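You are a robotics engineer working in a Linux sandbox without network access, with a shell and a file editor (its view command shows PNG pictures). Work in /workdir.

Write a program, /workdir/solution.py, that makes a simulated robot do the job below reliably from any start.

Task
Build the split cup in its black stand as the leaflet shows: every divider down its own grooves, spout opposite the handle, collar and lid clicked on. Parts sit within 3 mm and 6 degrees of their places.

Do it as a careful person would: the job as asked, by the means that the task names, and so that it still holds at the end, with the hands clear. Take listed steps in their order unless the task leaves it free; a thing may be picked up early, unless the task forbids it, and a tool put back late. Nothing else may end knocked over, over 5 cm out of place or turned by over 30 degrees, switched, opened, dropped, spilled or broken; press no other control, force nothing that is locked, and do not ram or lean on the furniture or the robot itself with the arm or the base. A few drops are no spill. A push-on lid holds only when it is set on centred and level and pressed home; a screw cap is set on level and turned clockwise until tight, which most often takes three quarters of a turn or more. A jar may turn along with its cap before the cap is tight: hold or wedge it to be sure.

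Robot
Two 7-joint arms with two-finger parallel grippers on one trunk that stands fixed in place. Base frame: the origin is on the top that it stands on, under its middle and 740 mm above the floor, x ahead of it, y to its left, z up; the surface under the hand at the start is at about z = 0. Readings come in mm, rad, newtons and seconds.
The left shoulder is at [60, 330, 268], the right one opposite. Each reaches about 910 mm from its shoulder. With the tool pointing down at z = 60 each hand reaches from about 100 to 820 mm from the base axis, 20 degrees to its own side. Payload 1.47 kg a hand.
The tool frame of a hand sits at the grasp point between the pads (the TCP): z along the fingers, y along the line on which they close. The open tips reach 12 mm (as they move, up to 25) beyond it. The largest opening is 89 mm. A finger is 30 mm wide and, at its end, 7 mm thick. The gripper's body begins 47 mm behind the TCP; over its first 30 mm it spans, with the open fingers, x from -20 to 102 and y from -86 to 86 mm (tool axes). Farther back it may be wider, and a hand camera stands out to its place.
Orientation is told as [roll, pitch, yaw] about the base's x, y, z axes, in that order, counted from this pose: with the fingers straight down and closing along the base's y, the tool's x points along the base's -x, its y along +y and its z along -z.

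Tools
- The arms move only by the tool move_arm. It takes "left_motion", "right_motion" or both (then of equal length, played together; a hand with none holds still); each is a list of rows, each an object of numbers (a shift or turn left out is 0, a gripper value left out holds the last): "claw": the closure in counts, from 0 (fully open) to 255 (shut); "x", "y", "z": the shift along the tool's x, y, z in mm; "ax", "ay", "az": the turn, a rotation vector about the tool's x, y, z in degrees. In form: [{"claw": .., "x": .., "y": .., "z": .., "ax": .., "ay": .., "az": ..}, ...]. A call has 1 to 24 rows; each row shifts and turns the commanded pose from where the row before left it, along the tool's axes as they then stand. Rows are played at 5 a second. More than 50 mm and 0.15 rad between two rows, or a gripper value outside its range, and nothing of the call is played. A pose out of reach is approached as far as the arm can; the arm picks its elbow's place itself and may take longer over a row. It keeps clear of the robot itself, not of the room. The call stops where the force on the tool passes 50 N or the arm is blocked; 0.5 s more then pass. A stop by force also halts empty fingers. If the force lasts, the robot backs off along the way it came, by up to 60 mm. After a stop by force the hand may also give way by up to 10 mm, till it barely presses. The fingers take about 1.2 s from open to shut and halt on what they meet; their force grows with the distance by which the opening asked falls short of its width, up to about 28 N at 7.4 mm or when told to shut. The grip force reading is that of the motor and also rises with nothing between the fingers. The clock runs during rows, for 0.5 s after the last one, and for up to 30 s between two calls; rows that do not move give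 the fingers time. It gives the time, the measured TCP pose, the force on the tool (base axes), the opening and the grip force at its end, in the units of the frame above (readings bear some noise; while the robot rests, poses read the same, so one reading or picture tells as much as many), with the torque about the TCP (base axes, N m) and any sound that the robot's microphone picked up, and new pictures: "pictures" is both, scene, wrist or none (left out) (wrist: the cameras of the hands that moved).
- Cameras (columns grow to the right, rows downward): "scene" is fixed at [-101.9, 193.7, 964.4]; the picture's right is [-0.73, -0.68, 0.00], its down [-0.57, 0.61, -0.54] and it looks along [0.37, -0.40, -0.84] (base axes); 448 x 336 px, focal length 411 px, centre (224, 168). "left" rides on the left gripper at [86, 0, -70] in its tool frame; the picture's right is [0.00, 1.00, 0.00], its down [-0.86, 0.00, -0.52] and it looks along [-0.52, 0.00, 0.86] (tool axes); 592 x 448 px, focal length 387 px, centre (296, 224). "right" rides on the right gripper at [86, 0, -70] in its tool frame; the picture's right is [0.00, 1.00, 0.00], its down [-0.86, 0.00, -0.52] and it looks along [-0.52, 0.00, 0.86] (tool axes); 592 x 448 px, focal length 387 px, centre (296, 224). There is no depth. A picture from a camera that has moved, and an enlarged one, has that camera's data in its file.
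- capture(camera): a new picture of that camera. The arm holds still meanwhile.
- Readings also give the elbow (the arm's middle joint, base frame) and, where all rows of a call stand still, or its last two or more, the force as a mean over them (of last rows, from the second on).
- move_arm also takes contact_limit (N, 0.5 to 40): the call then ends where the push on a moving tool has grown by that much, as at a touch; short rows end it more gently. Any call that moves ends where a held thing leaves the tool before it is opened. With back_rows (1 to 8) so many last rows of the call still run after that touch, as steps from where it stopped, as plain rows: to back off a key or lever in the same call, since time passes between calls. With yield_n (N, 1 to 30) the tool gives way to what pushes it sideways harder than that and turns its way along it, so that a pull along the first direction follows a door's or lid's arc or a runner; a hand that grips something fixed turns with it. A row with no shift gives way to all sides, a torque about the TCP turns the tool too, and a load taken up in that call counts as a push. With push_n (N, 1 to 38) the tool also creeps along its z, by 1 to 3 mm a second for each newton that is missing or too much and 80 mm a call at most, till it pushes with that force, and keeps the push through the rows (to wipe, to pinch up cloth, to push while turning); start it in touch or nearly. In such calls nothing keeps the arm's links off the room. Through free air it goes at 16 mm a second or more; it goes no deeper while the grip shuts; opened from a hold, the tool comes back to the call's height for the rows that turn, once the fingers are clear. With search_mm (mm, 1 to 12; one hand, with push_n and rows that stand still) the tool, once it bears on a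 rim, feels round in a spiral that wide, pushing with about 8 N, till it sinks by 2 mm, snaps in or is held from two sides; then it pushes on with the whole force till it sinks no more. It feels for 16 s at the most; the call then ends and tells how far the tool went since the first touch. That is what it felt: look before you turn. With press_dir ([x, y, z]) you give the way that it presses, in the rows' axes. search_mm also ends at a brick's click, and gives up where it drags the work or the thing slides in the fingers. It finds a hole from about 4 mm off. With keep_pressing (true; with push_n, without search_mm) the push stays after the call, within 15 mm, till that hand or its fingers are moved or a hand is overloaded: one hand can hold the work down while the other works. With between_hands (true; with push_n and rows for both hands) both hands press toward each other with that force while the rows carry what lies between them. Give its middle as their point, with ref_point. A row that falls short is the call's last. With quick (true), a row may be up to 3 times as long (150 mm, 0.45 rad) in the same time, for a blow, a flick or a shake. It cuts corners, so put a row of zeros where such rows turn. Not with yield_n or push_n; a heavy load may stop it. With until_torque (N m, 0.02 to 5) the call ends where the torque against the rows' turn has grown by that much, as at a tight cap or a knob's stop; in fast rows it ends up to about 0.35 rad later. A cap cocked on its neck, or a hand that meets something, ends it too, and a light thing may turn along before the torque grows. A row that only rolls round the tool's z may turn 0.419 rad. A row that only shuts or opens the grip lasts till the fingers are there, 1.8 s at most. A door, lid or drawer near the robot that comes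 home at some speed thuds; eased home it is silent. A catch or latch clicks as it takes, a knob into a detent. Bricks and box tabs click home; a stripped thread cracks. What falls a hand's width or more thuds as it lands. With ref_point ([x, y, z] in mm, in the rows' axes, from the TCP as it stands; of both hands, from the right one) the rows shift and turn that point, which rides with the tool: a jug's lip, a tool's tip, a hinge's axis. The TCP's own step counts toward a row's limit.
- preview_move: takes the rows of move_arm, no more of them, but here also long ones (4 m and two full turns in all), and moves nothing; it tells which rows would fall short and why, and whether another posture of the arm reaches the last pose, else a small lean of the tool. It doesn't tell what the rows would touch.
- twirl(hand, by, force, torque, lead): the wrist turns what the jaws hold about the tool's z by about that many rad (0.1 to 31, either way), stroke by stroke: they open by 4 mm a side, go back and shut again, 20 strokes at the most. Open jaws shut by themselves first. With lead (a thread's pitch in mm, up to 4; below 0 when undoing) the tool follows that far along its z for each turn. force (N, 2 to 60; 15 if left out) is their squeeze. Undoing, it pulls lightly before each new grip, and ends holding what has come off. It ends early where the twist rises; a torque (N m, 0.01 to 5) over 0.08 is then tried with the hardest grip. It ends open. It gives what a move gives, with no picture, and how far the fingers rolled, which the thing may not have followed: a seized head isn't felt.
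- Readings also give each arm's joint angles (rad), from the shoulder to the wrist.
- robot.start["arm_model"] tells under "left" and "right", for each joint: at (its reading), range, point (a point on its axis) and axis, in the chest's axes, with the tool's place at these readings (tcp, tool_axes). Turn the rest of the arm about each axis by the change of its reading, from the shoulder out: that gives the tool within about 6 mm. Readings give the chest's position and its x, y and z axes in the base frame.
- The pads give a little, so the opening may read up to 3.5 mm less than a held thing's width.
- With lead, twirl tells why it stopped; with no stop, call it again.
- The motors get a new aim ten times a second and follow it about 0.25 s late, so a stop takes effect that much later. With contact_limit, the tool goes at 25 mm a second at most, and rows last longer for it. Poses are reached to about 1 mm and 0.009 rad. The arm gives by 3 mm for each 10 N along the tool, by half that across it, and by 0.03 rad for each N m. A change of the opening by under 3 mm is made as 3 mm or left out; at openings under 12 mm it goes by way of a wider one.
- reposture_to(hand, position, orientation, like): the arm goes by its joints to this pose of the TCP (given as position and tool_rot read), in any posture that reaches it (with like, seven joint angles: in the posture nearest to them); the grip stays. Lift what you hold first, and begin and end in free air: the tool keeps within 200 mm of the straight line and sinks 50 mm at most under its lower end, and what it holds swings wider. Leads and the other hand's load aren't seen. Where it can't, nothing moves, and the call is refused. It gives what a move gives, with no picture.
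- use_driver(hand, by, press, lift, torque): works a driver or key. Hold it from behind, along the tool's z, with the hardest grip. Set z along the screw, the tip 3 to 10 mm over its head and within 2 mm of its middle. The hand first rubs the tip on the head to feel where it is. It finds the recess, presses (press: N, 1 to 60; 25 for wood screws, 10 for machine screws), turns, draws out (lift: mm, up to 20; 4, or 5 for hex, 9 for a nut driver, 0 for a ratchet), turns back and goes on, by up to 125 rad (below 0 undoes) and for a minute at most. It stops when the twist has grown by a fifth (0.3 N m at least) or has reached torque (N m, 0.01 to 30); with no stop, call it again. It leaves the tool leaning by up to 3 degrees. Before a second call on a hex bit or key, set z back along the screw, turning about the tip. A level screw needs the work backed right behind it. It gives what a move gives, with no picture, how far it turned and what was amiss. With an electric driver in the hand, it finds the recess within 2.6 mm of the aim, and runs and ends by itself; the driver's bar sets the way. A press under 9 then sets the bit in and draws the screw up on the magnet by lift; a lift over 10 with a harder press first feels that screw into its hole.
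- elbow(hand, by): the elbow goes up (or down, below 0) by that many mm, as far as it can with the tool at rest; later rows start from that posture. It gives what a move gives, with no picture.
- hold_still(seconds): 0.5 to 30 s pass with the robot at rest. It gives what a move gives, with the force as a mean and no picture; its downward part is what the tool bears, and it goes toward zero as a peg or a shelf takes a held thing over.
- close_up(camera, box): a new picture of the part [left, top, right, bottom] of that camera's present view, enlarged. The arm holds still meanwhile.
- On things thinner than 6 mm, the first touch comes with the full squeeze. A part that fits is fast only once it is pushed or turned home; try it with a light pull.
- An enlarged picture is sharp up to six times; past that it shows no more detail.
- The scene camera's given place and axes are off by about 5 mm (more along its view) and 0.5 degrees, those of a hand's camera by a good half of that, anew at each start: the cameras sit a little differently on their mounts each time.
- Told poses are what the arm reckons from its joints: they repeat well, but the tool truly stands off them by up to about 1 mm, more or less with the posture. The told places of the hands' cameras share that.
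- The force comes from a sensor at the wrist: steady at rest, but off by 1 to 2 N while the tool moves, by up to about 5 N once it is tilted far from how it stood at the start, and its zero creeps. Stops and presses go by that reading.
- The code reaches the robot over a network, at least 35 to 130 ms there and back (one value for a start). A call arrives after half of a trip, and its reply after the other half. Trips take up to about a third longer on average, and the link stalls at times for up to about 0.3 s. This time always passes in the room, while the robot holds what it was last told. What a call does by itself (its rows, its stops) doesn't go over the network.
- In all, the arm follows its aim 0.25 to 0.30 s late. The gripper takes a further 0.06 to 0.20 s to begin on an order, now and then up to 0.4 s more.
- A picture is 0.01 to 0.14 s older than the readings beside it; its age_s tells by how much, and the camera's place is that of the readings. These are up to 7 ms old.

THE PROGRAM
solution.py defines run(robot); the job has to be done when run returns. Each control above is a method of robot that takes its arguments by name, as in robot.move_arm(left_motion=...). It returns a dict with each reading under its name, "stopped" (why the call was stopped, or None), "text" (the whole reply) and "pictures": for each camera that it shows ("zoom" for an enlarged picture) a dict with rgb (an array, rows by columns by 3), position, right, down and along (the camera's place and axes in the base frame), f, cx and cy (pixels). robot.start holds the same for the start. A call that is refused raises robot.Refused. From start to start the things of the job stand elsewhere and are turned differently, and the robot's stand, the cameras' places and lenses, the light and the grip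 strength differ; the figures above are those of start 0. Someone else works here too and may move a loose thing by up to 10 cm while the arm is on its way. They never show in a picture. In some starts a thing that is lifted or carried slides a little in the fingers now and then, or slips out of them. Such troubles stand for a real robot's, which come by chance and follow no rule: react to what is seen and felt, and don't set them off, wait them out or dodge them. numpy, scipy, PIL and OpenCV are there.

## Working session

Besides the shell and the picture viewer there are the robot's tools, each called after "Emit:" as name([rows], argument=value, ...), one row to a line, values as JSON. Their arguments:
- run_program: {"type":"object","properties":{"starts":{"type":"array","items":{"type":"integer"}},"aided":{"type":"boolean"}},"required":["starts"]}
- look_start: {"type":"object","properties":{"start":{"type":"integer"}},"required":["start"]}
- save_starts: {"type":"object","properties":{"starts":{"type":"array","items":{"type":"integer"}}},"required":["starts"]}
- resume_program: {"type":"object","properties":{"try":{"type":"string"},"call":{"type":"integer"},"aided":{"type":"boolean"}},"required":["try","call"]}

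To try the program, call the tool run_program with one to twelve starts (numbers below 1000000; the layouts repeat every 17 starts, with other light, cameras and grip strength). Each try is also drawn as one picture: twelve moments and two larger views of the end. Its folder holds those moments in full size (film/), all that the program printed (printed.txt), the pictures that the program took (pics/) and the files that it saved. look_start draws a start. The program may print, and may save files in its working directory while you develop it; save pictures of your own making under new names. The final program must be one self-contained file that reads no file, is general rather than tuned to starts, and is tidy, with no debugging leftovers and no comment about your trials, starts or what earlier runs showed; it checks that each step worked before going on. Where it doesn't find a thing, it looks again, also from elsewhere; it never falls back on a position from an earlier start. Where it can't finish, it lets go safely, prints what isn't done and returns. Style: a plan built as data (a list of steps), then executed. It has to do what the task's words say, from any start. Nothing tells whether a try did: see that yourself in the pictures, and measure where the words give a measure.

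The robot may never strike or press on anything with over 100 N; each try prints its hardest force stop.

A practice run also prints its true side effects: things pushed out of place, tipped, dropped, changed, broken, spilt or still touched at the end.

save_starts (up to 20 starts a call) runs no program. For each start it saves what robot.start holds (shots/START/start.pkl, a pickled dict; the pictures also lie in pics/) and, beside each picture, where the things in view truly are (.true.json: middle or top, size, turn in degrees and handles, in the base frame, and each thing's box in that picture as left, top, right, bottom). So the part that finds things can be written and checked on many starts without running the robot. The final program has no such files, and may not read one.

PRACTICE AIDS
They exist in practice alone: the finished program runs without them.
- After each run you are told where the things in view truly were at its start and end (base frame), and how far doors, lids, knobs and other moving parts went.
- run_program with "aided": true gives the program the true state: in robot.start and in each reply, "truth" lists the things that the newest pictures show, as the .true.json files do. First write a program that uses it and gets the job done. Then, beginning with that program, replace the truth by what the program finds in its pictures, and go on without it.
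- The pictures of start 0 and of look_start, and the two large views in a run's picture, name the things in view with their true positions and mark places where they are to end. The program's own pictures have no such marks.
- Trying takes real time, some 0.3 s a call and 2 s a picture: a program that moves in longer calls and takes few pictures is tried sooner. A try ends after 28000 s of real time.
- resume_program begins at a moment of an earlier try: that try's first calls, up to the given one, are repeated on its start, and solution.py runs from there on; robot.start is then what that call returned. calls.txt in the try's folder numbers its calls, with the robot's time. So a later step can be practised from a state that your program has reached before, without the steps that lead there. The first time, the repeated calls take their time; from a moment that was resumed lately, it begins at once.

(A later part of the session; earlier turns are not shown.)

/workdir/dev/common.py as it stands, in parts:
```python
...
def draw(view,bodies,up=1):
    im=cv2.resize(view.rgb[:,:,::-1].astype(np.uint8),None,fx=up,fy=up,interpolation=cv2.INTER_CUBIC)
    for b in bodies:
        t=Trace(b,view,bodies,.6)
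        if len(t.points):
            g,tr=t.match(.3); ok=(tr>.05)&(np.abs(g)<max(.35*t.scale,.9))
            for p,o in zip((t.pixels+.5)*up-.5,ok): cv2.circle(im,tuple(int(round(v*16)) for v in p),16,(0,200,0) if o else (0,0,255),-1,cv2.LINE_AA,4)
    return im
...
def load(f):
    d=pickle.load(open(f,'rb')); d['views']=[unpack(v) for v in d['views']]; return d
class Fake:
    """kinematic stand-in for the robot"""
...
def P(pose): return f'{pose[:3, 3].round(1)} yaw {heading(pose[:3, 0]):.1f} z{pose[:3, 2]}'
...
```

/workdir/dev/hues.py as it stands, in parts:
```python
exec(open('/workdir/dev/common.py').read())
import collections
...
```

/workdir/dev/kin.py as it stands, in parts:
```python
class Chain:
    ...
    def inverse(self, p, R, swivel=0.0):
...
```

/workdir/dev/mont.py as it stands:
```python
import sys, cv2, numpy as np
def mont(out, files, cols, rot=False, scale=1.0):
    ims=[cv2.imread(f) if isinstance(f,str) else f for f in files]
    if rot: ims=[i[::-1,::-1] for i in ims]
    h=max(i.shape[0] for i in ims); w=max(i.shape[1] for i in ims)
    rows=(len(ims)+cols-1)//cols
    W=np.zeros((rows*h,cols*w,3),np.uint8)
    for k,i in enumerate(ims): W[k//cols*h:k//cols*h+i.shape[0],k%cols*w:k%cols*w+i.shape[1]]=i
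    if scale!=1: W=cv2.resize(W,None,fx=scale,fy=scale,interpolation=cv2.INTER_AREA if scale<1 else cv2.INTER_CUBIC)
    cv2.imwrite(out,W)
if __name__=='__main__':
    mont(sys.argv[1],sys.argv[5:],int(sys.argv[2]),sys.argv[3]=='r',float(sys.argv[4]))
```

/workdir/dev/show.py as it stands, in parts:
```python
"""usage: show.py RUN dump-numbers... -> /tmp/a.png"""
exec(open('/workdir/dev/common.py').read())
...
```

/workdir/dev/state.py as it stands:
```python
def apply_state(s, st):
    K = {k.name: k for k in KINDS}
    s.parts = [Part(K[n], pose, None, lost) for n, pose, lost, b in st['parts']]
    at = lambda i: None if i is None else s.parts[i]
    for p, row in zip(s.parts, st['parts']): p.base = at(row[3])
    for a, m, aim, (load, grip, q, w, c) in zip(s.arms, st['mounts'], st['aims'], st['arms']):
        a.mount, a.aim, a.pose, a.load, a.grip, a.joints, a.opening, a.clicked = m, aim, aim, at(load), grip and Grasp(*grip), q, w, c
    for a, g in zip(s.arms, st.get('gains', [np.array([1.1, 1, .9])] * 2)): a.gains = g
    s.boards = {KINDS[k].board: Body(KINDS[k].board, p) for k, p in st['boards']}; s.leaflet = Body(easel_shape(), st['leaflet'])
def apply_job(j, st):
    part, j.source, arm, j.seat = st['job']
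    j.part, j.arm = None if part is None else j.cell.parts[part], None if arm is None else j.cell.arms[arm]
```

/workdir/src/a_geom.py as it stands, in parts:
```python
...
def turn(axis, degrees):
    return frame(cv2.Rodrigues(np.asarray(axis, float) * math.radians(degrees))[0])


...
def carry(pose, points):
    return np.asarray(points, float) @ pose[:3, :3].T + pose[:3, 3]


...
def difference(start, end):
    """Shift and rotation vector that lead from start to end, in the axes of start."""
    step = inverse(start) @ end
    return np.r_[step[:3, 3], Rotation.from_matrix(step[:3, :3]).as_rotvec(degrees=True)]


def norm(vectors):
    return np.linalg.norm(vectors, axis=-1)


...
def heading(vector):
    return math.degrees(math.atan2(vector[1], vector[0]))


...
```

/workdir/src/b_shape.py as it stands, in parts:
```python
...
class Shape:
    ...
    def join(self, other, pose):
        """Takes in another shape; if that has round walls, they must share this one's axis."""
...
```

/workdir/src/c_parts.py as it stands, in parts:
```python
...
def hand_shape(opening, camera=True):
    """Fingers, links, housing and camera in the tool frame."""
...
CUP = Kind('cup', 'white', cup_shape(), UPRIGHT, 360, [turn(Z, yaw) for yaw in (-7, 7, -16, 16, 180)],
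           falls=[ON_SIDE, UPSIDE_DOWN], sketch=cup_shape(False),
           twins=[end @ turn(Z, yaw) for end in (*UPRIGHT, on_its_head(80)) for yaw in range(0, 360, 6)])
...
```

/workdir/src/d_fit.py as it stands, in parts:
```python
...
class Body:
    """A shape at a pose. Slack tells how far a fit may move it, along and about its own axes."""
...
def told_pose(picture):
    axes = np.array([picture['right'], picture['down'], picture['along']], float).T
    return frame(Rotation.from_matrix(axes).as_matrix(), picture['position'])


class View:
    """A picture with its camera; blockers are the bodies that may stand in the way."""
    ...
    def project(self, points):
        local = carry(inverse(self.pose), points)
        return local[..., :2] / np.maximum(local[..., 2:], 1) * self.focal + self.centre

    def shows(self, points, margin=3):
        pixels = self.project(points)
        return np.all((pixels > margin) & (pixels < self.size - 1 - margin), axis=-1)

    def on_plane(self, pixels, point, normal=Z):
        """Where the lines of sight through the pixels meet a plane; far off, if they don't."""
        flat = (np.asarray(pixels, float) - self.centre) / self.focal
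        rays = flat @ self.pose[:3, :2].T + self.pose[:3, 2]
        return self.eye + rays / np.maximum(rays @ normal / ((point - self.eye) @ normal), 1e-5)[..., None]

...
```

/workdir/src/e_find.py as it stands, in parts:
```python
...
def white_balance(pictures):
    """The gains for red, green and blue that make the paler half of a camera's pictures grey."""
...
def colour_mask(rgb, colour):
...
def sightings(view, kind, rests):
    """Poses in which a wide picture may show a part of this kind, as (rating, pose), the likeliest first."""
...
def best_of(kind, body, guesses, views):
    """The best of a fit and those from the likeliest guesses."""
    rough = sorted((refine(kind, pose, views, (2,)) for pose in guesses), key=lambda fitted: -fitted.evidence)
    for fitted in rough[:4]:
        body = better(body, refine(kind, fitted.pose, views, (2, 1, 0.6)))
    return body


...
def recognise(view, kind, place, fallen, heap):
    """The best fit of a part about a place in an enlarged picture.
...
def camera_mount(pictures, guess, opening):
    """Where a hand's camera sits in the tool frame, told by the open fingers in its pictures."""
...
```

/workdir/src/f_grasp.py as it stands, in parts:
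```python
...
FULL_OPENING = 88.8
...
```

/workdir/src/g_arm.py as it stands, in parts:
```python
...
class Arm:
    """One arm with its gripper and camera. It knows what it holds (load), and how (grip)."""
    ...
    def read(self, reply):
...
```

Emit:
run_program(starts=[310,311,312,313,314,315,316], aided=false)

```text
start 310: the program ran to its end; ended at 751 s after 472 calls; force stops 0; side effects: none; picture: runs/036_start310/film.png
truly, at the start (base frame, mm): cup stand middle [364.0, -184.0, 11.0], turned 34.0 degrees; split cup middle [421.0, -472.0, 49.0], turned -86.0 degrees; cup divider middle [433.0, 156.0, 47.0], turned -94.0 degrees; cup divider middle [246.0, 39.0, 47.0], turned -94.0 degrees; cup divider middle [254.0, 167.0, 47.0], turned -94.0 degrees; cup divider middle [425.0, 28.0, 47.0], turned -94.0 degrees; cup divider middle [336.0, 33.0, 47.0], turned -94.0 degrees; cup divider middle [344.0, 161.0, 47.0], turned -94.0 degrees; cup handle middle [293.0, -342.0, 25.0], turned -154.0 degrees; spout comb middle [236.0, -428.0, 26.0], turned -8.0 degrees; spout collar middle [173.0, -611.0, 22.0], turned 131.0 degrees; cup lid middle [490.0, -636.0, 21.0], turned -22.0 degrees; split cup leaflet middle [617.0, -184.0, 133.0], turned -93.0 degrees; parts board middle [333.0, -532.0, 11.0], turned -98.0 degrees; parts board middle [339.0, 97.0, 14.0], turned -94.0 degrees
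truly, at the end (base frame, mm): cup stand middle [364.0, -184.0, 11.0], turned 34.0 degrees; split cup middle [369.0, -185.0, 52.0], turned -1.0 degrees; cup divider middle [365.0, -190.0, 54.0], turned -1.0 degrees; cup divider middle [365.0, -177.0, 54.0], turned -1.0 degrees; cup divider middle [365.0, -164.0, 54.0], turned -1.0 degrees; cup divider middle [365.0, -202.0, 54.0], turned -1.0 degrees; cup divider middle [364.0, -214.0, 54.0], turned -1.0 degrees; cup divider middle [366.0, -152.0, 54.0], turned -1.0 degrees; cup handle middle [438.0, -184.0, 55.0], turned -1.0 degrees; spout comb middle [292.0, -183.0, 112.0], turned 179.0 degrees; spout collar middle [347.0, -183.0, 100.0], turned -1.0 degrees; cup lid middle [365.0, -183.0, 124.0], turned 39.0 degrees; parts board middle [333.0, -532.0, 11.0], turned -98.0 degrees

start 311: the program ran to its end; ended at 675 s after 456 calls; force stops 0; side effects: none; picture: runs/036_start311/film.png
truly, at the start (base frame, mm): cup stand middle [370.0, -239.0, 11.0], turned -90.0 degrees; split cup middle [381.0, -396.0, 49.0], turned -71.0 degrees; cup divider middle [449.0, 164.0, 47.0], turned -90.0 degrees; cup divider middle [269.0, 36.0, 47.0], turned -90.0 degrees; cup divider middle [269.0, 164.0, 47.0], turned -90.0 degrees; cup divider middle [449.0, 36.0, 47.0], turned -90.0 degrees; cup divider middle [359.0, 36.0, 47.0], turned -90.0 degrees; cup divider middle [359.0, 164.0, 47.0], turned -90.0 degrees; cup handle middle [558.0, -512.0, 25.0], turned -133.0 degrees; spout comb middle [191.0, -398.0, 26.0], turned 7.0 degrees; spout collar middle [202.0, -618.0, 21.0], turned -16.0 degrees; cup lid middle [384.0, -602.0, 25.0], turned -106.0 degrees; parts board middle [310.0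, -475.0, 11.0], turned -83.0 degrees; parts board middle [358.0, 100.0, 14.0], turned -90.0 degrees; split cup leaflet middle [626.0, -257.0, 133.0], turned -89.0 degrees
truly, at the end (base frame, mm): cup stand middle [370.0, -239.0, 11.0], turned -90.0 degrees; split cup middle [375.0, -241.0, 52.0], turned 0.0 degrees; cup divider middle [370.0, -220.0, 54.0], turned -180.0 degrees; cup divider middle [370.0, -208.0, 54.0], turned 0.0 degrees; cup handle middle [444.0, -239.0, 55.0], turned 0.0 degrees; spout comb middle [297.0, -238.0, 112.0], turned 179.0 degrees; spout collar middle [353.0, -239.0, 100.0], turned -1.0 degrees; cup lid middle [371.0, -239.0, 124.0], turned -16.0 degrees; parts board middle [310.0, -475.0, 11.0], turned -83.0 degrees
truly, parts that move: second window handle turns from 0 (shut) to 90 (open) degrees: 0 at the start, 0 to 0 on the way, 0 at the end

start 312: the program ran to its end; ended at 755 s after 482 calls; force stops 0; side effects: none; picture: runs/036_start312/film.png
truly, at the start (base frame, mm): cup stand middle [374.0, -246.0, 11.0], turned 7.0 degrees; split cup middle [372.0, -440.0, 49.0], turned -93.0 degrees; cup divider middle [423.0, 158.0, 47.0], turned -95.0 degrees; cup divider middle [232.0, 47.0, 47.0], turned -95.0 degrees; cup divider middle [244.0, 174.0, 47.0], turned -95.0 degrees; cup divider middle [412.0, 30.0, 47.0], turned -95.0 degrees; cup divider middle [322.0, 38.0, 47.0], turned -95.0 degrees; cup divider middle [334.0, 166.0, 47.0], turned -95.0 degrees; cup handle middle [333.0, -75.0, 25.0], turned -178.0 degrees; spout collar middle [276.0, -639.0, 24.0], turned -107.0 degrees; cup lid middle [494.0, -637.0, 23.0], turned 45.0 degrees; parts board middle [330.0, -518.0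, 11.0], turned -82.0 degrees; split cup leaflet middle [622.0, -251.0, 133.0], turned -87.0 degrees; parts board middle [327.0, 102.0, 14.0], turned -95.0 degrees
truly, at the end (base frame, mm): cup stand middle [374.0, -246.0, 11.0], turned 7.0 degrees; split cup middle [379.0, -248.0, 52.0], turned 0.0 degrees; cup divider middle [375.0, -253.0, 54.0], turned 0.0 degrees; cup divider middle [375.0, -240.0, 54.0], turned 0.0 degrees; cup divider middle [375.0, -265.0, 54.0], turned 0.0 degrees; cup divider middle [376.0, -228.0, 54.0], turned 0.0 degrees; cup divider middle [374.0, -215.0, 54.0], turned 0.0 degrees; cup divider middle [375.0, -278.0, 54.0], turned 0.0 degrees; cup handle middle [449.0, -247.0, 55.0], turned 0.0 degrees; spout comb middle [302.0, -245.0, 112.0], turned 180.0 degrees; spout collar middle [357.0, -246.0, 100.0], turned 0.0 degrees; cup lid middle [375.0, -246.0, 124.0], turned 75.0 degrees; parts board middle [330.0, -518.0, 11.0], turned -82.0 degrees

start 313: the program ran to its end; ended at 751 s after 512 calls; force stops 0; side effects: none; picture: runs/036_start313/film.png
truly, at the start (base frame, mm): cup stand middle [365.0, 143.0, 11.0], turned 178.0 degrees; split cup middle [437.0, -49.0, 49.0], turned -78.0 degrees; cup divider middle [426.0, 571.0, 47.0], turned -86.0 degrees; cup divider middle [254.0, 432.0, 47.0], turned -86.0 degrees; cup divider middle [246.0, 560.0, 47.0], turned -86.0 degrees; cup divider middle [434.0, 443.0, 47.0], turned -86.0 degrees; cup divider middle [344.0, 438.0, 47.0], turned -86.0 degrees; cup divider middle [336.0, 565.0, 47.0], turned -86.0 degrees; cup handle middle [562.0, -239.0, 25.0], turned 66.0 degrees; spout comb middle [248.0, -30.0, 26.0], turned 0.0 degrees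; spout collar middle [132.0, 121.0, 15.0], turned 97.0 degrees; cup lid middle [279.0, -123.0, 25.0], turned -86.0 degrees; parts board middle [358.0, -120.0, 11.0], turned -90.0 degrees; split cup leaflet middle [612.0, 203.0, 133.0], turned -89.0 degrees; parts board middle [339.0, 501.0, 14.0], turned -86.0 degrees
truly, at the end (base frame, mm): cup stand middle [365.0, 143.0, 11.0], turned 178.0 degrees; split cup middle [370.0, 142.0, 52.0], turned 0.0 degrees; cup divider middle [366.0, 138.0, 54.0], turned 180.0 degrees; cup divider middle [366.0, 150.0, 54.0], turned 180.0 degrees; cup divider middle [366.0, 163.0, 54.0], turned 180.0 degrees; cup divider middle [365.0, 125.0, 54.0], turned 180.0 degrees; cup divider middle [366.0, 175.0, 54.0], turned 180.0 degrees; cup handle middle [439.0, 144.0, 55.0], turned 0.0 degrees; spout comb middle [293.0, 144.0, 112.0], turned 0.0 degrees; spout collar middle [348.0, 144.0, 100.0], turned 0.0 degrees; cup lid middle [366.0, 144.0, 124.0], turned -86.0 degrees; parts board middle [339.0, 501.0, 14.0], turned -86.0 degrees

start 314: the program ran to its end; ended at 740 s after 480 calls; force stops 0; side effects: none; picture: runs/036_start314/film.png
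truly, at the start (base frame, mm): cup stand middle [373.0, -177.0, 11.0], turned -41.0 degrees; split cup middle [375.0, -395.0, 49.0], turned -135.0 degrees; cup divider middle [427.0, 156.0, 47.0], turned -93.0 degrees; cup divider middle [241.0, 38.0, 47.0], turned -93.0 degrees; cup divider middle [248.0, 166.0, 47.0], turned -93.0 degrees; cup divider middle [420.0, 28.0, 47.0], turned -93.0 degrees; cup divider middle [330.0, 33.0, 47.0], turned -93.0 degrees; cup divider middle [338.0, 161.0, 47.0], turned -93.0 degrees; cup handle middle [180.0, -411.0, 25.0], turned -96.0 degrees; spout collar middle [294.0, -616.0, 24.0], turned 16.0 degrees; cup lid middle [595.0, -520.0, 16.0], turned -111.0 degrees; parts board middle [358.0, -520.0, 11.0], turned -90.0 degrees; parts board middle [333.0, 97.0, 14.0], turned -93.0 degrees; split cup leaflet middle [618.0, -168.0, 133.0], turned -87.0 degrees
truly, at the end (base frame, mm): cup stand middle [373.0, -177.0, 11.0], turned -41.0 degrees; split cup middle [378.0, -179.0, 52.0], turned -2.0 degrees; cup divider middle [375.0, -171.0, 54.0], turned -2.0 degrees; cup divider middle [374.0, -183.0, 54.0], turned -2.0 degrees; cup divider middle [375.0, -158.0, 54.0], turned -2.0 degrees; cup divider middle [374.0, -196.0, 54.0], turned 179.0 degrees; cup divider middle [375.0, -146.0, 54.0], turned -2.0 degrees; cup divider middle [375.0, -208.0, 54.0], turned -1.0 degrees; cup handle middle [448.0, -179.0, 55.0], turned -2.0 degrees; spout comb middle [302.0, -176.0, 112.0], turned 179.0 degrees; spout collar middle [356.0, -177.0, 100.0], turned -1.0 degrees; cup lid middle [374.0, -177.0, 124.0], turned 9.0 degrees; parts board middle [358.0, -520.0, 11.0], turned -90.0 degrees

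start 315: the program ran to its end; ended at 705 s after 438 calls; force stops 0; side effects: none; picture: runs/036_start315/film.png
truly, at the start (base frame, mm): cup stand middle [379.0, 133.0, 11.0], turned -153.0 degrees; split cup middle [419.0, -84.0, 49.0], turned -85.0 degrees; cup divider middle [449.0, 564.0, 47.0], turned -90.0 degrees; cup divider middle [269.0, 436.0, 47.0], turned -90.0 degrees; cup divider middle [269.0, 564.0, 47.0], turned -90.0 degrees; cup divider middle [449.0, 436.0, 47.0], turned -90.0 degrees; cup divider middle [359.0, 436.0, 47.0], turned -90.0 degrees; cup divider middle [359.0, 564.0, 47.0], turned -90.0 degrees; cup handle middle [348.0, 258.0, 25.0], turned -178.0 degrees; spout comb middle [233.0, -42.0, 26.0], turned -7.0 degrees; spout collar middle [135.0, 110.0, 15.0], turned -1.0 degrees; cup lid middle [422.0, -298.0, 23.0], turned 9.0 degrees; parts board middle [358.0, 500.0, 14.0], turned -90.0 degrees; split cup leaflet middle [603.0, 190.0, 133.0], turned -90.0 degrees; parts board middle [332.0, -144.0, 11.0], turned -97.0 degrees
truly, at the end (base frame, mm): cup stand middle [379.0, 133.0, 11.0], turned -153.0 degrees; split cup middle [384.0, 132.0, 52.0], turned -1.0 degrees; cup divider middle [379.0, 128.0, 54.0], turned 179.0 degrees; cup divider middle [380.0, 140.0, 54.0], turned 179.0 degrees; cup divider middle [381.0, 152.0, 54.0], turned 179.0 degrees; cup divider middle [379.0, 115.0, 54.0], turned 179.0 degrees; cup divider middle [379.0, 165.0, 54.0], turned 179.0 degrees; cup handle middle [453.0, 133.0, 55.0], turned -1.0 degrees; spout comb middle [307.0, 136.0, 112.0], turned -1.0 degrees; spout collar middle [362.0, 134.0, 100.0], turned -1.0 degrees; cup lid middle [380.0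, 134.0, 124.0], turned 99.0 degrees; parts board middle [358.0, 500.0, 14.0], turned -90.0 degrees

start 316: the program ran to its end; ended at 770 s after 478 calls; force stops 0; side effects: none; picture: runs/036_start316/film.png
truly, at the start (base frame, mm): cup stand middle [372.0, -156.0, 11.0], turned 175.0 degrees; split cup middle [298.0, -418.0, 49.0], turned 90.0 degrees; cup divider middle [449.0, 164.0, 47.0], turned -90.0 degrees; cup divider middle [269.0, 36.0, 47.0], turned -90.0 degrees; cup divider middle [269.0, 164.0, 47.0], turned -90.0 degrees; cup divider middle [449.0, 36.0, 47.0], turned -90.0 degrees; cup divider middle [359.0, 36.0, 47.0], turned -90.0 degrees; cup divider middle [359.0, 164.0, 47.0], turned -90.0 degrees; cup handle middle [557.0, -545.0, 25.0], turned 8.0 degrees; spout comb middle [222.0, -430.0, 26.0], turned -6.0 degrees; spout collar middle [164.0, -616.0, 20.0], turned 53.0 degrees; cup lid middle [410.0, -702.0, 22.0], turned 129.0 degrees; parts board middle [358.0, 100.0, 14.0], turned -90.0 degrees; parts board middle [321.0, -532.0, 11.0], turned -96.0 degrees; split cup leaflet middle [619.0, -225.0, 133.0], turned -90.0 degrees
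truly, at the end (base frame, mm): cup stand middle [372.0, -156.0, 11.0], turned 175.0 degrees; split cup middle [376.0, -158.0, 52.0], turned -1.0 degrees; cup divider middle [372.0, -163.0, 54.0], turned -1.0 degrees; cup divider middle [373.0, -150.0, 54.0], turned -1.0 degrees; cup divider middle [373.0, -137.0, 54.0], turned -1.0 degrees; cup divider middle [372.0, -175.0, 54.0], turned -1.0 degrees; cup divider middle [372.0, -187.0, 54.0], turned -1.0 degrees; cup divider middle [372.0, -125.0, 54.0], turned -1.0 degrees; cup handle middle [446.0, -157.0, 55.0], turned -1.0 degrees; spout comb middle [300.0, -155.0, 112.0], turned 179.0 degrees; spout collar middle [355.0, -156.0, 100.0], turned -1.0 degrees; cup lid middle [372.0, -156.0, 124.0], turned -139.0 degrees; parts board middle [321.0, -532.0, 11.0], turned -96.0 degrees
```

```bash
cd /workdir; for d in runs/036_*; do echo $d "wide pictures after the survey:" $(awk '$4=="capture"{n++; if(n>6) printf "%s(%ss) ",$1,$2}' $d/calls.txt) "printed $(wc -c < $d/printed.txt)"; done; cat runs/036_start311/pics/$(ls runs/036_start311/pics | grep zoom.json | tail -1) | head -c 600; echo; cat > /tmp/m.py <<'E'
exec(open('/workdir/dev/common.py').read())
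tiles=[]
for d in sorted(glob.glob(R+'03[56]_*')):
    fs=sorted(glob.glob(d+'/pics/*_zoom.png'),key=lambda f:int(os.path.basename(f).split('_')[0]))[-36:]
    best=None
    for f in fs:
        im=cv2.imread(f); rgb=im[:,:,::-1].astype(np.float32)
        s=min(colour_mask(rgb,c).mean() for c in ('pink','yellow','orange'))*(colour_mask(rgb,'teal').mean()>0.03)
        if best is None or s>best[0]: best=(s,im)
    t=cv2.resize(best[1],(320,242),interpolation=cv2.INTER_AREA); cv2.putText(t,d[-3:],(5,22),0,.8,(0,0,255),2); tiles.append(t)
tiles+=[0*tiles[0]]*(20-len(tiles))
cv2.imwrite('/tmp/a.png',np.vstack([np.hstack(tiles[k:k+5]) for k in range(0,20,5)]))
E
python3 /tmp/m.py
```

```text
runs/036_start310 wide pictures after the survey: 65(123.3s) printed 0
runs/036_start311 wide pictures after the survey: 217(332.7s) printed 0
runs/036_start312 wide pictures after the survey: 258(415.3s) printed 0
runs/036_start313 wide pictures after the survey: 467(678.2s) printed 0
runs/036_start314 wide pictures after the survey: 130(218.5s) printed 0
runs/036_start315 wide pictures after the survey: printed 0
runs/036_start316 wide pictures after the survey: 68(121.5s) 345(567.6s) printed 0
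{"position": [326.6, 1.1, 283.5], "right": [0.9837, 0.1799, -0.0002], "down": [0.103, -0.5626, 0.8204], "along": [0.1474, -0.807, -0.5719], "f": 883.5, "cx": 296.6, "cy": 204.9, "age_s": 0.113}
```

View /tmp/a.png

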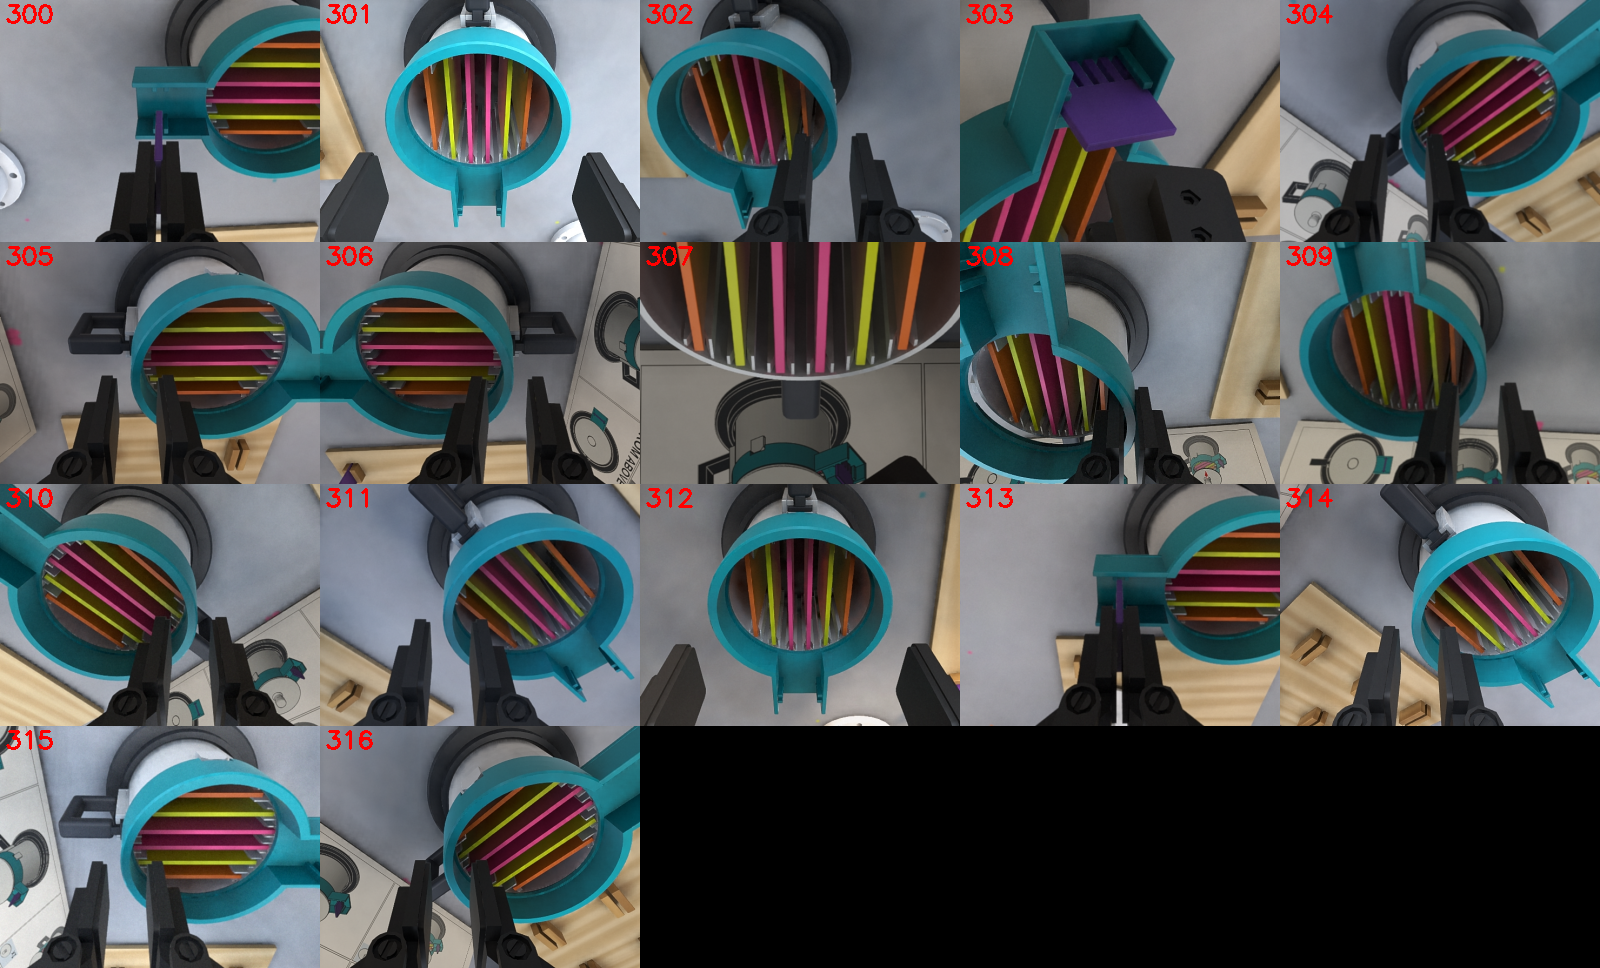

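```bash
cd /workdir; cat > /tmp/m.py <<'E'
import glob,os,cv2,numpy as np
rows=[]
for run,call in [('035_start306',129),('035_start306',574),('036_start310',65),('036_start311',217),('036_start312',258),('036_start313',467),('036_start314',130),('036_start316',68),('036_start316',345),('035_start305',66),('035_start305',121),('035_start306',86)]:
    d='/workdir/runs/'+run
    calls=[l.split() for l in open(d+'/calls.txt')]; pc=[int(c[0]) for c in calls if c[3] in('capture','close_up')]
    fs=sorted([f for f in glob.glob(d+'/pics/*.png') if not os.path.basename(f).startswith('000')],key=lambda f:int(os.path.basename(f).split('_')[0]))
    k=pc.index(call); print(run,call,len(pc),len(fs),os.path.basename(fs[k]),''.join({'move_arm':'m','reposture_to':'J','close_up':'z','capture':'C'}[c[3]] for c in calls[call-18:call+3]))
    t=[cv2.resize(cv2.imread(f),(266,200),interpolation=cv2.INTER_AREA) for f in fs[k-1:k+2]]
    cv2.putText(t[0],f'{run[-3:]}/{call}',(5,20),0,.7,(0,0,255),2); rows.append(np.hstack(t+[np.zeros((200,8,3),np.uint8)]))
cv2.imwrite('/tmp/b.png',np.vstack([np.hstack(rows[k:k+2]) for k in range(0,12,2)]))
E
python3 /tmp/m.py
```

```text
035_start306 129 145 145 159_right.png JJJzmJmzmmmmmmJJmCJzJ
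035_start306 574 145 145 627_right.png JmmzmJmzmmmmmmJJmCJzJ
036_start310 65 118 118 083_right.png JzJmzJJzJzJzmJzJmCJzJ
036_start311 217 115 115 252_left.png zJJJmzmJzmmmmmmJmCJzJ
036_start312 258 121 121 297_right.png mzmJzmmmmmmJJJJJJCJzJ
036_start313 467 121 121 515_right.png JJJmzmJmzmmmmmmJmCJzJ
036_start314 130 117 117 157_left.png zzJJmzmJzmmmmmmJmCJzJ
036_start316 68 122 122 085_right.png JzJJzmJzmmmmmmJJmCJzJ
036_start316 345 122 122 387_right.png JJmzmJmzmmmmmmJJmCJzJ
035_start305 66 133 133 084_left.png zJJJzJJzJzJzJzJJmCJmC
035_start305 121 133 133 148_right.png JmCJJJJmCJmCJmCJmCJJz
035_start306 86 145 145 109_left.png JJJzJJJJzJJzJzJJmCJmC
```

View /tmp/b.png

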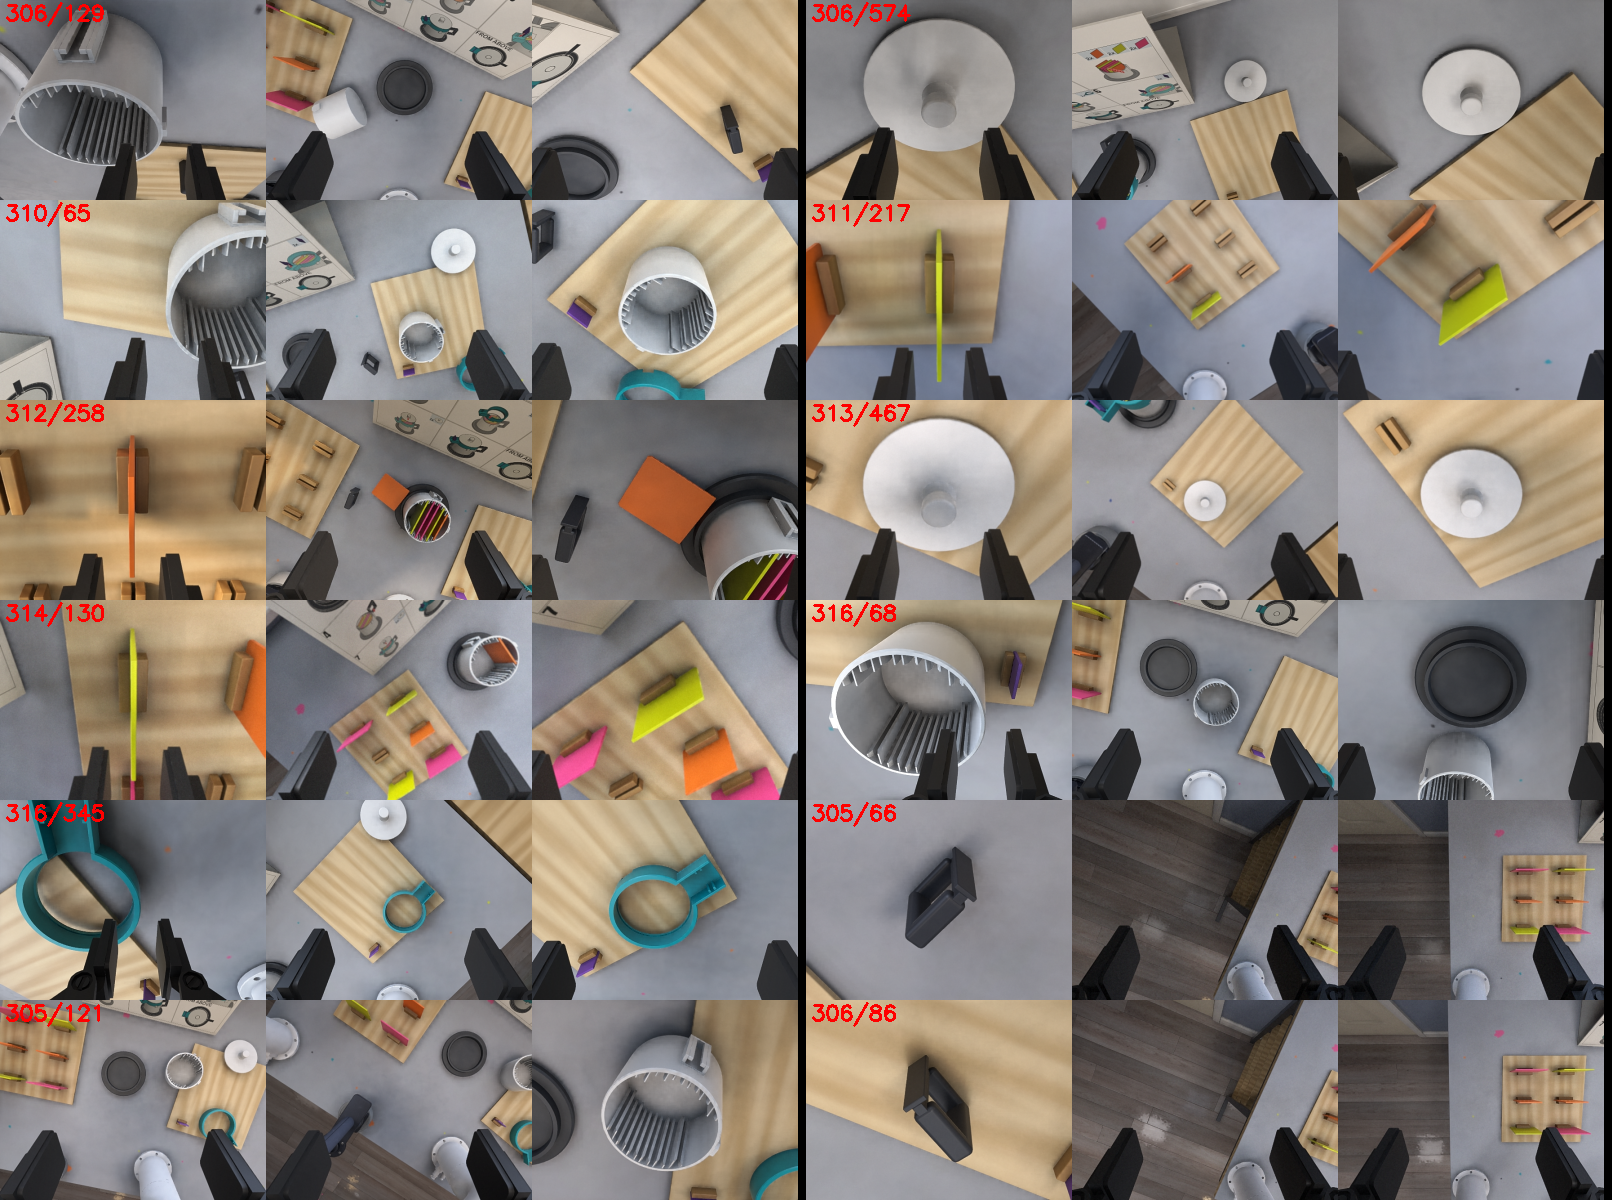

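```bash
cd /workdir; cat > /tmp/t.py <<'E'
exec(open('/workdir/dev/common.py').read())
for run,true,last in (('035_start305',[388,-341,47],126),('035_start306',[198,-292,40],112)):
    d=R+run; true=np.array(true,float)
    calls=[l.split() for l in open(d+'/calls.txt')]; pc=[int(c[0]) for c in calls if c[3] in('capture','close_up')]
    fs=sorted([f for f in glob.glob(d+'/pics/*.png') if not os.path.basename(f).startswith('000')],key=lambda f:int(os.path.basename(f).split('_')[0]))
    print(run)
    for c,f in zip(pc,fs):
        if c>last: break
        p=json.load(open(f[:-3]+'json')); p['rgb']=cv2.imread(f)[:,:,::-1]; v=View(p,told_pose(p))
        if 'zoom' in f:
            at=v.on_plane(v.size/2,Z*45)
            s=''
            if norm(at-true)<50: b=recognise(v,CUP,at,False,9); s=f'CUP {P(b.pose)} {b.score:.2f}'
            print(c,'zoom at',at[:2].round(0),s)
        elif v.shows(true,10):
            print(c,'wide',v.project(true).round(0),[(round(float(r),2),*carry(q,CUP.middle)[:2].round().astype(int).tolist()) for r,q in sightings(v,CUP,CUP.rests)[:5]])
E
python3 /tmp/t.py | cut -c1-170
```

```text
035_start305
17 wide [106. 201.] [(0.45, 263, -498), (0.43, 391, -337), (0.28, 558, -374), (0.27, 72, -344), (0.26, 614, -368)]
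20 wide [305. 206.] [(0.58, 385, -334), (0.43, 359, -185), (0.37, 267, -477), (0.31, 477, -494), (0.3, 90, -339)]
23 wide [502. 208.] [(0.55, 394, -339), (0.43, 349, -161), (0.29, 264, -458), (0.26, 461, -402), (0.26, 55, -338)]
25 zoom at [ 363. -159.] 
27 zoom at [ 392. -339.] CUP [ 392.1 -344.7    9.8] yaw -27.2 z[0.01 0.15 0.99] 0.90
29 zoom at [ 361. -188.] 
31 zoom at [ 256. -501.] 
34 zoom at [ 349. -136.] 
39 zoom at [457. 161.] 
41 zoom at [276.  32.] 
43 zoom at [454.  34.] 
45 zoom at [275. 163.] 
47 zoom at [366.  32.] 
49 zoom at [365. 161.] 
53 zoom at [ 255. -503.] 
56 zoom at [ 362. -159.] 
58 zoom at [ 491. -522.] 
60 zoom at [ 248. -393.] 
62 zoom at [ 286. -727.] 
77 wide [107. 203.] [(0.45, 264, -497), (0.42, 387, -329), (0.28, 557, -374), (0.27, 591, -352), (0.26, 454, -517)]
80 wide [305. 209.] [(0.57, 394, -335), (0.44, 359, -185), (0.37, 267, -478), (0.32, 477, -493), (0.32, 88, -340)]
83 wide [499. 208.] [(0.53, 396, -338), (0.42, 351, -157), (0.26, 460, -401), (0.26, 262, -435), (0.26, 56, -336)]
85 zoom at [ 387. -331.] CUP [ 392.  -344.3    9.9] yaw -27.2 z[0.01 0.15 0.99] 0.92
87 zoom at [ 360. -188.] 
89 zoom at [ 264. -498.] 
92 zoom at [ 345. -137.] 
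112 wide [ 32. 163.] [(0.45, 252, -503), (0.38, 394, -324), (0.27, 82, -369), (0.26, 233, -560), (0.25, 452, -518)]
115 wide [221. 163.] [(0.53, 392, -326), (0.44, 261, -490), (0.41, 348, -195), (0.29, 87, -347), (0.27, 540, -376)]
118 wide [407. 165.] [(0.54, 393, -337), (0.43, 353, -170), (0.29, 81, -330), (0.29, 265, -474), (0.26, 466, -480)]
121 wide [571. 171.] [(0.44, 396, -336), (0.43, 330, -155), (0.29, 86, -293), (0.29, 254, -462), (0.27, 376, -303)]
124 zoom at [ 390. -337.] CUP [ 391.2 -344.3   10.3] yaw -27.2 z[0.02 0.15 0.99] 0.89
126 zoom at [ 392. -341.] CUP [ 390.9 -342.3    9.5] yaw -27.3 z[0.02 0.15 0.99] 0.93
035_start306
16 wide [133. 340.] [(0.46, 255, -682), (0.29, 471, -634), (0.27, 539, -379), (0.26, 586, -355), (0.25, 554, -317)]
19 wide [268. 340.] [(0.49, 196, -290), (0.43, 398, -224), (0.32, 484, -605), (0.26, 631, -395), (0.26, 106, -337)]
22 wide [407. 318.] [(0.53, 197, -293), (0.44, 391, -186), (0.29, 182, -326), (0.26, 90, -300), (0.26, 524, -323)]
24 zoom at [ 406. -194.] 
30 zoom at [ 200. -294.] CUP [ 195.7 -294.2   -3.8] yaw 78.5 z[-0.  0.  1.] 0.63
32 zoom at [ 205. -289.] CUP [ 198.  -292.8   -4.1] yaw 101.0 z[-0. -0.  1.] 0.91
38 zoom at [ 390. -184.] 
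41 zoom at [ 248. -677.] 
44 zoom at [ 399. -222.] 
49 zoom at [455. 161.] 
51 zoom at [275.  32.] 
53 zoom at [455.  31.] 
55 zoom at [274. 161.] 
57 zoom at [364.  33.] 
59 zoom at [363. 163.] 
63 zoom at [ 264. -710.] 
66 zoom at [ 407. -198.] 
72 zoom at [ 185. -271.] CUP [ 197.4 -292.6   -3.7] yaw 100.9 z[-0. -0.  1.] 0.92
77 zoom at [ 504. -645.] 
80 zoom at [ 229. -463.] 
82 zoom at [ 330. -465.] 
97 wide [134. 340.] [(0.46, 247, -679), (0.33, 471, -634), (0.29, 538, -378), (0.28, 587, -356), (0.27, 73, -360)]
100 wide [270. 341.] [(0.48, 200, -299), (0.43, 396, -217), (0.33, 483, -605), (0.27, 103, -333), (0.26, 628, -402)]
103 wide [407. 317.] [(0.54, 198, -294), (0.44, 386, -192), (0.3, 182, -327), (0.25, 85, -298), (0.25, 524, -322)]
109 zoom at [ 199. -293.] CUP [ 195.4 -294.1   -3.8] yaw 75.4 z[-0.  0.  1.] 0.61
```

```bash
cd /workdir; cat > dev/replay.py <<'E'
exec(open('/workdir/dev/common.py').read())
def pic(f):
    p=json.load(open(f[:-3]+'json')); p['rgb']=cv2.imread(f)[:,:,::-1]; return p
def replay(run):
    """call number -> View of the right camera, calibrated as the program does"""
    d=R+run
    calls=[l.split() for l in open(d+'/calls.txt')]; pc=[int(c[0]) for c in calls if c[3] in('capture','close_up')]
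    fs=sorted([f for f in glob.glob(d+'/pics/*.png') if not os.path.basename(f).startswith('000')],key=lambda f:int(os.path.basename(f).split('_')[0]))
    told=Arm(Fake(0),'right').mount
    own=[pic(f) for f in fs[:6] if 'right' in f]; gains=white_balance(own); mount,s=camera_mount(own,told,FULL_OPENING)
    print(run,gains,difference(told,mount),round(s,2))
    def view(c):
        p=pic(fs[pc.index(c)]); t=told_pose(p)@inverse(told)
        return View(dict(p,rgb=p['rgb']*gains),t@mount,[Body(hand_shape(89,False),t)])
    return view
E
cat > /tmp/t.py <<'E'
exec(open('/workdir/dev/replay.py').read())
ims=[]
for run,cs in (('035_start305',(27,85,124)),('035_start306',(30,32,109))):
    view=replay(run)
    for c in cs:
        v=view(c)
        for dz in (42,44.5,47):
            at=v.on_plane(v.size/2,Z*dz); b=recognise(v,CUP,at,False,9); print(c,P(b.pose),round(b.score,2),round(b.evidence))
        ims.append(cv2.resize(draw(v,[b]),(444,336),interpolation=cv2.INTER_AREA))
cv2.imwrite('/tmp/a.png',np.vstack([np.hstack(ims[:3]),np.hstack(ims[3:])]))
E
python3 /tmp/t.py | cut -c1-170
```

```text
035_start305 [1.01 1.02 0.98] [0.   1.18 5.09 0.04 0.1  0.54] 0.95
27 [ 388.8 -345.4    5.9] yaw -27.6 z[0.01 0.15 0.99] 0.9 672
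27 [ 388.8 -345.4    5.9] yaw -27.6 z[0.01 0.15 0.99] 0.9 672
27 [ 388.8 -345.4    5.9] yaw -27.6 z[0.01 0.15 0.99] 0.9 672
85 [ 388.5 -345.1    6.1] yaw -27.6 z[0.01 0.15 0.99] 0.92 720
85 [ 388.5 -345.1    6.1] yaw -27.6 z[0.01 0.15 0.99] 0.92 719
85 [ 388.6 -345.1    6.1] yaw -27.6 z[0.01 0.15 0.99] 0.92 722
124 [ 387.8 -345.1    6.4] yaw 129.9 z[0.02 0.15 0.99] 0.61 110
124 [ 387.8 -345.1    6.4] yaw 129.9 z[0.02 0.15 0.99] 0.61 108
124 [ 387.8 -345.1    6.4] yaw 129.9 z[0.02 0.15 0.99] 0.61 109
035_start306 [1.01 1.01 0.97] [ 0.21 -0.21  2.56  0.09 -0.24  0.04] 0.97
30 [ 196.  -293.7   -6.6] yaw 80.9 z[-0.01  0.    1.  ] 0.6 88
30 [ 196.  -293.7   -6.6] yaw 78.4 z[-0.01  0.    1.  ] 0.62 137
30 [ 196.  -293.7   -6.6] yaw 78.4 z[-0.01  0.    1.  ] 0.63 139
32 [ 197.1 -291.7   -6.7] yaw 100.8 z[-0. -0.  1.] 0.91 695
32 [ 197.2 -291.7   -6.6] yaw -102.2 z[-0. -0.  1.] 0.62 132
32 [ 197.1 -291.7   -6.7] yaw 100.8 z[-0. -0.  1.] 0.91 697
109 [ 195.7 -293.6   -6.6] yaw 101.0 z[-0.01  0.    1.  ] 0.91 680
109 [ 195.8 -293.5   -6.6] yaw 78.5 z[-0.01  0.    1.  ] 0.62 136
109 [ 195.7 -293.6   -6.6] yaw 101.0 z[-0.01  0.    1.  ] 0.91 681
```

View /tmp/a.png

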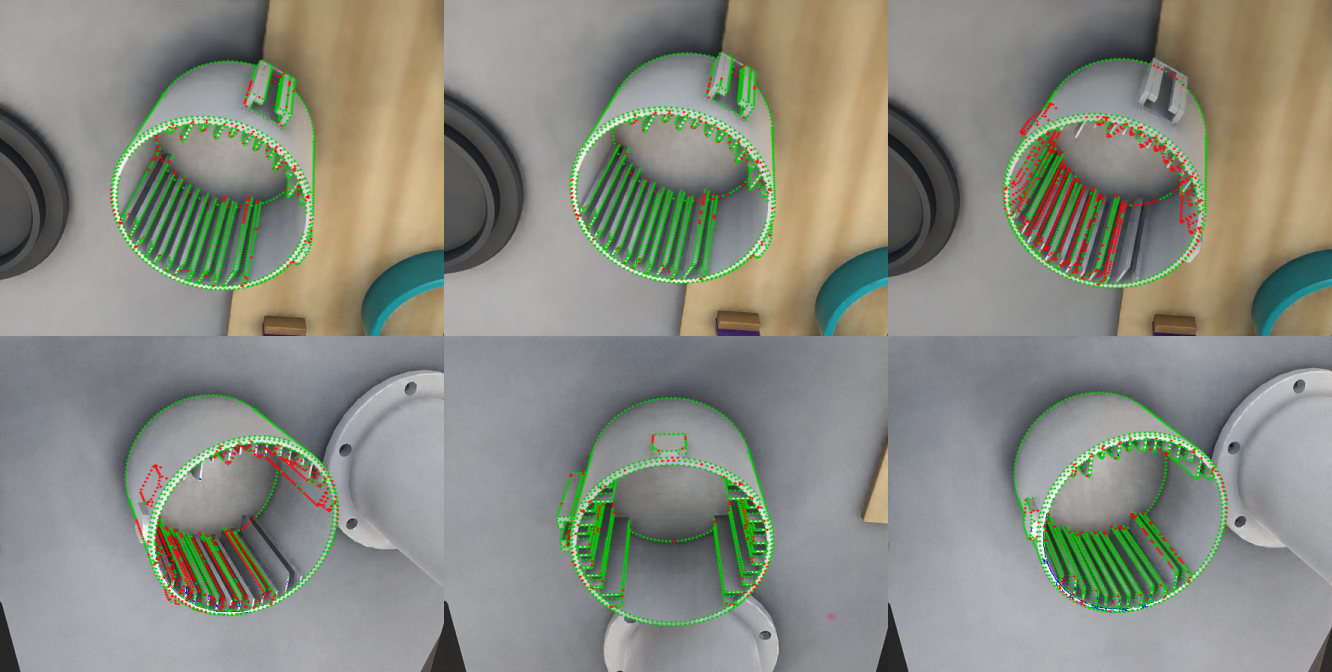

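```bash
cd /workdir; nproc; cat > /tmp/t.py <<'E'
exec(open('/workdir/dev/replay.py').read())
import multiprocessing as mp, io, contextlib
cases=[]
with contextlib.redirect_stdout(io.StringIO()):
    for run,cs in (('035_start305',(27,85,124,126)),('035_start306',(30,32,72,109))):
        view=replay(run)
        for c in cs: v=view(c); cases.append((f'{run}/{c}',v,v.on_plane(v.size/2,Z*44.5)))
for f in sorted(glob.glob(R+'0[23]*/d00[2-5]_rec_cup.pkl')):
    try: d=load(f)
    except Exception as e: continue
    if not d.get('fallen'): cases.append((f[len(R):],d['views'][0],d['place']))
print(len(cases))
old=list(CUP.lookalikes); _pol=polish
def work(a):
    global polish
    k,seed=a; name,v,place=cases[k]; place=place+np.random.default_rng(seed).normal(size=3)*[4,4,0]
    polish=lambda kind,body,views: body
    b0=recognise(v,CUP,place,False,9); out=[]
    for variant in 'ABC':
        CUP.lookalikes=old if variant!='B' else [turn(Z,y) for y in (-7,7,-16,16,-23,23,180)]
        t=time.time(); b=b0
        if variant=='C' and .45<b.score<.75: b=best_of(CUP,b,[b.pose@tw for tw in CUP.twins],[v])
        b=_pol(CUP,b,[v]); out.append((b.score,heading(b.pose[:3,0]),time.time()-t))
    return k,out
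with mp.Pool() as p: res=p.map(work,[(k,s) for k in range(len(cases)) for s in range(3)],1)
top={k:max(o[0] for kk,out in res if kk==k for o in out) for k,_ in res}
good=[(k,out) for k,out in res if top[k]>.75]
for i,n in enumerate('ABC'): print(n,sum(out[i][0]<top[k]-.04 for k,out in good),'of',len(good),'time',np.mean([out[i][2] for k,out in good]).round(2))
for k,out in good:
    if min(o[0] for o in out)<top[k]-.04: print(cases[k][0],[(round(s,2),round(y)) for s,y,_ in out])
print('others',sorted(round(t,2) for t in top.values() if t<=.75))
E
timeout 560 python3 /tmp/t.py | cut -c1-170 | head -50
```

```text
2
55
A 7 of 165 time 1.03
B 4 of 165 time 1.34
C 1 of 165 time 1.28
035_start306/30 [(0.63, 78), (0.91, 101), (0.91, 101)]
035_start306/30 [(0.62, 78), (0.91, 101), (0.91, 101)]
035_start306/109 [(0.57, 100), (0.57, 100), (0.62, 123)]
035_start306/109 [(0.61, 81), (0.61, 81), (0.91, 101)]
021_start116/d003_rec_cup.pkl [(0.7, -162), (0.7, -162), (0.93, -151)]
029_start213/d003_rec_cup.pkl [(0.62, -108), (0.9, -85), (0.9, -85)]
032_start234/d003_rec_cup.pkl [(0.65, -158), (0.7, 178), (0.9, -6)]
others []
```

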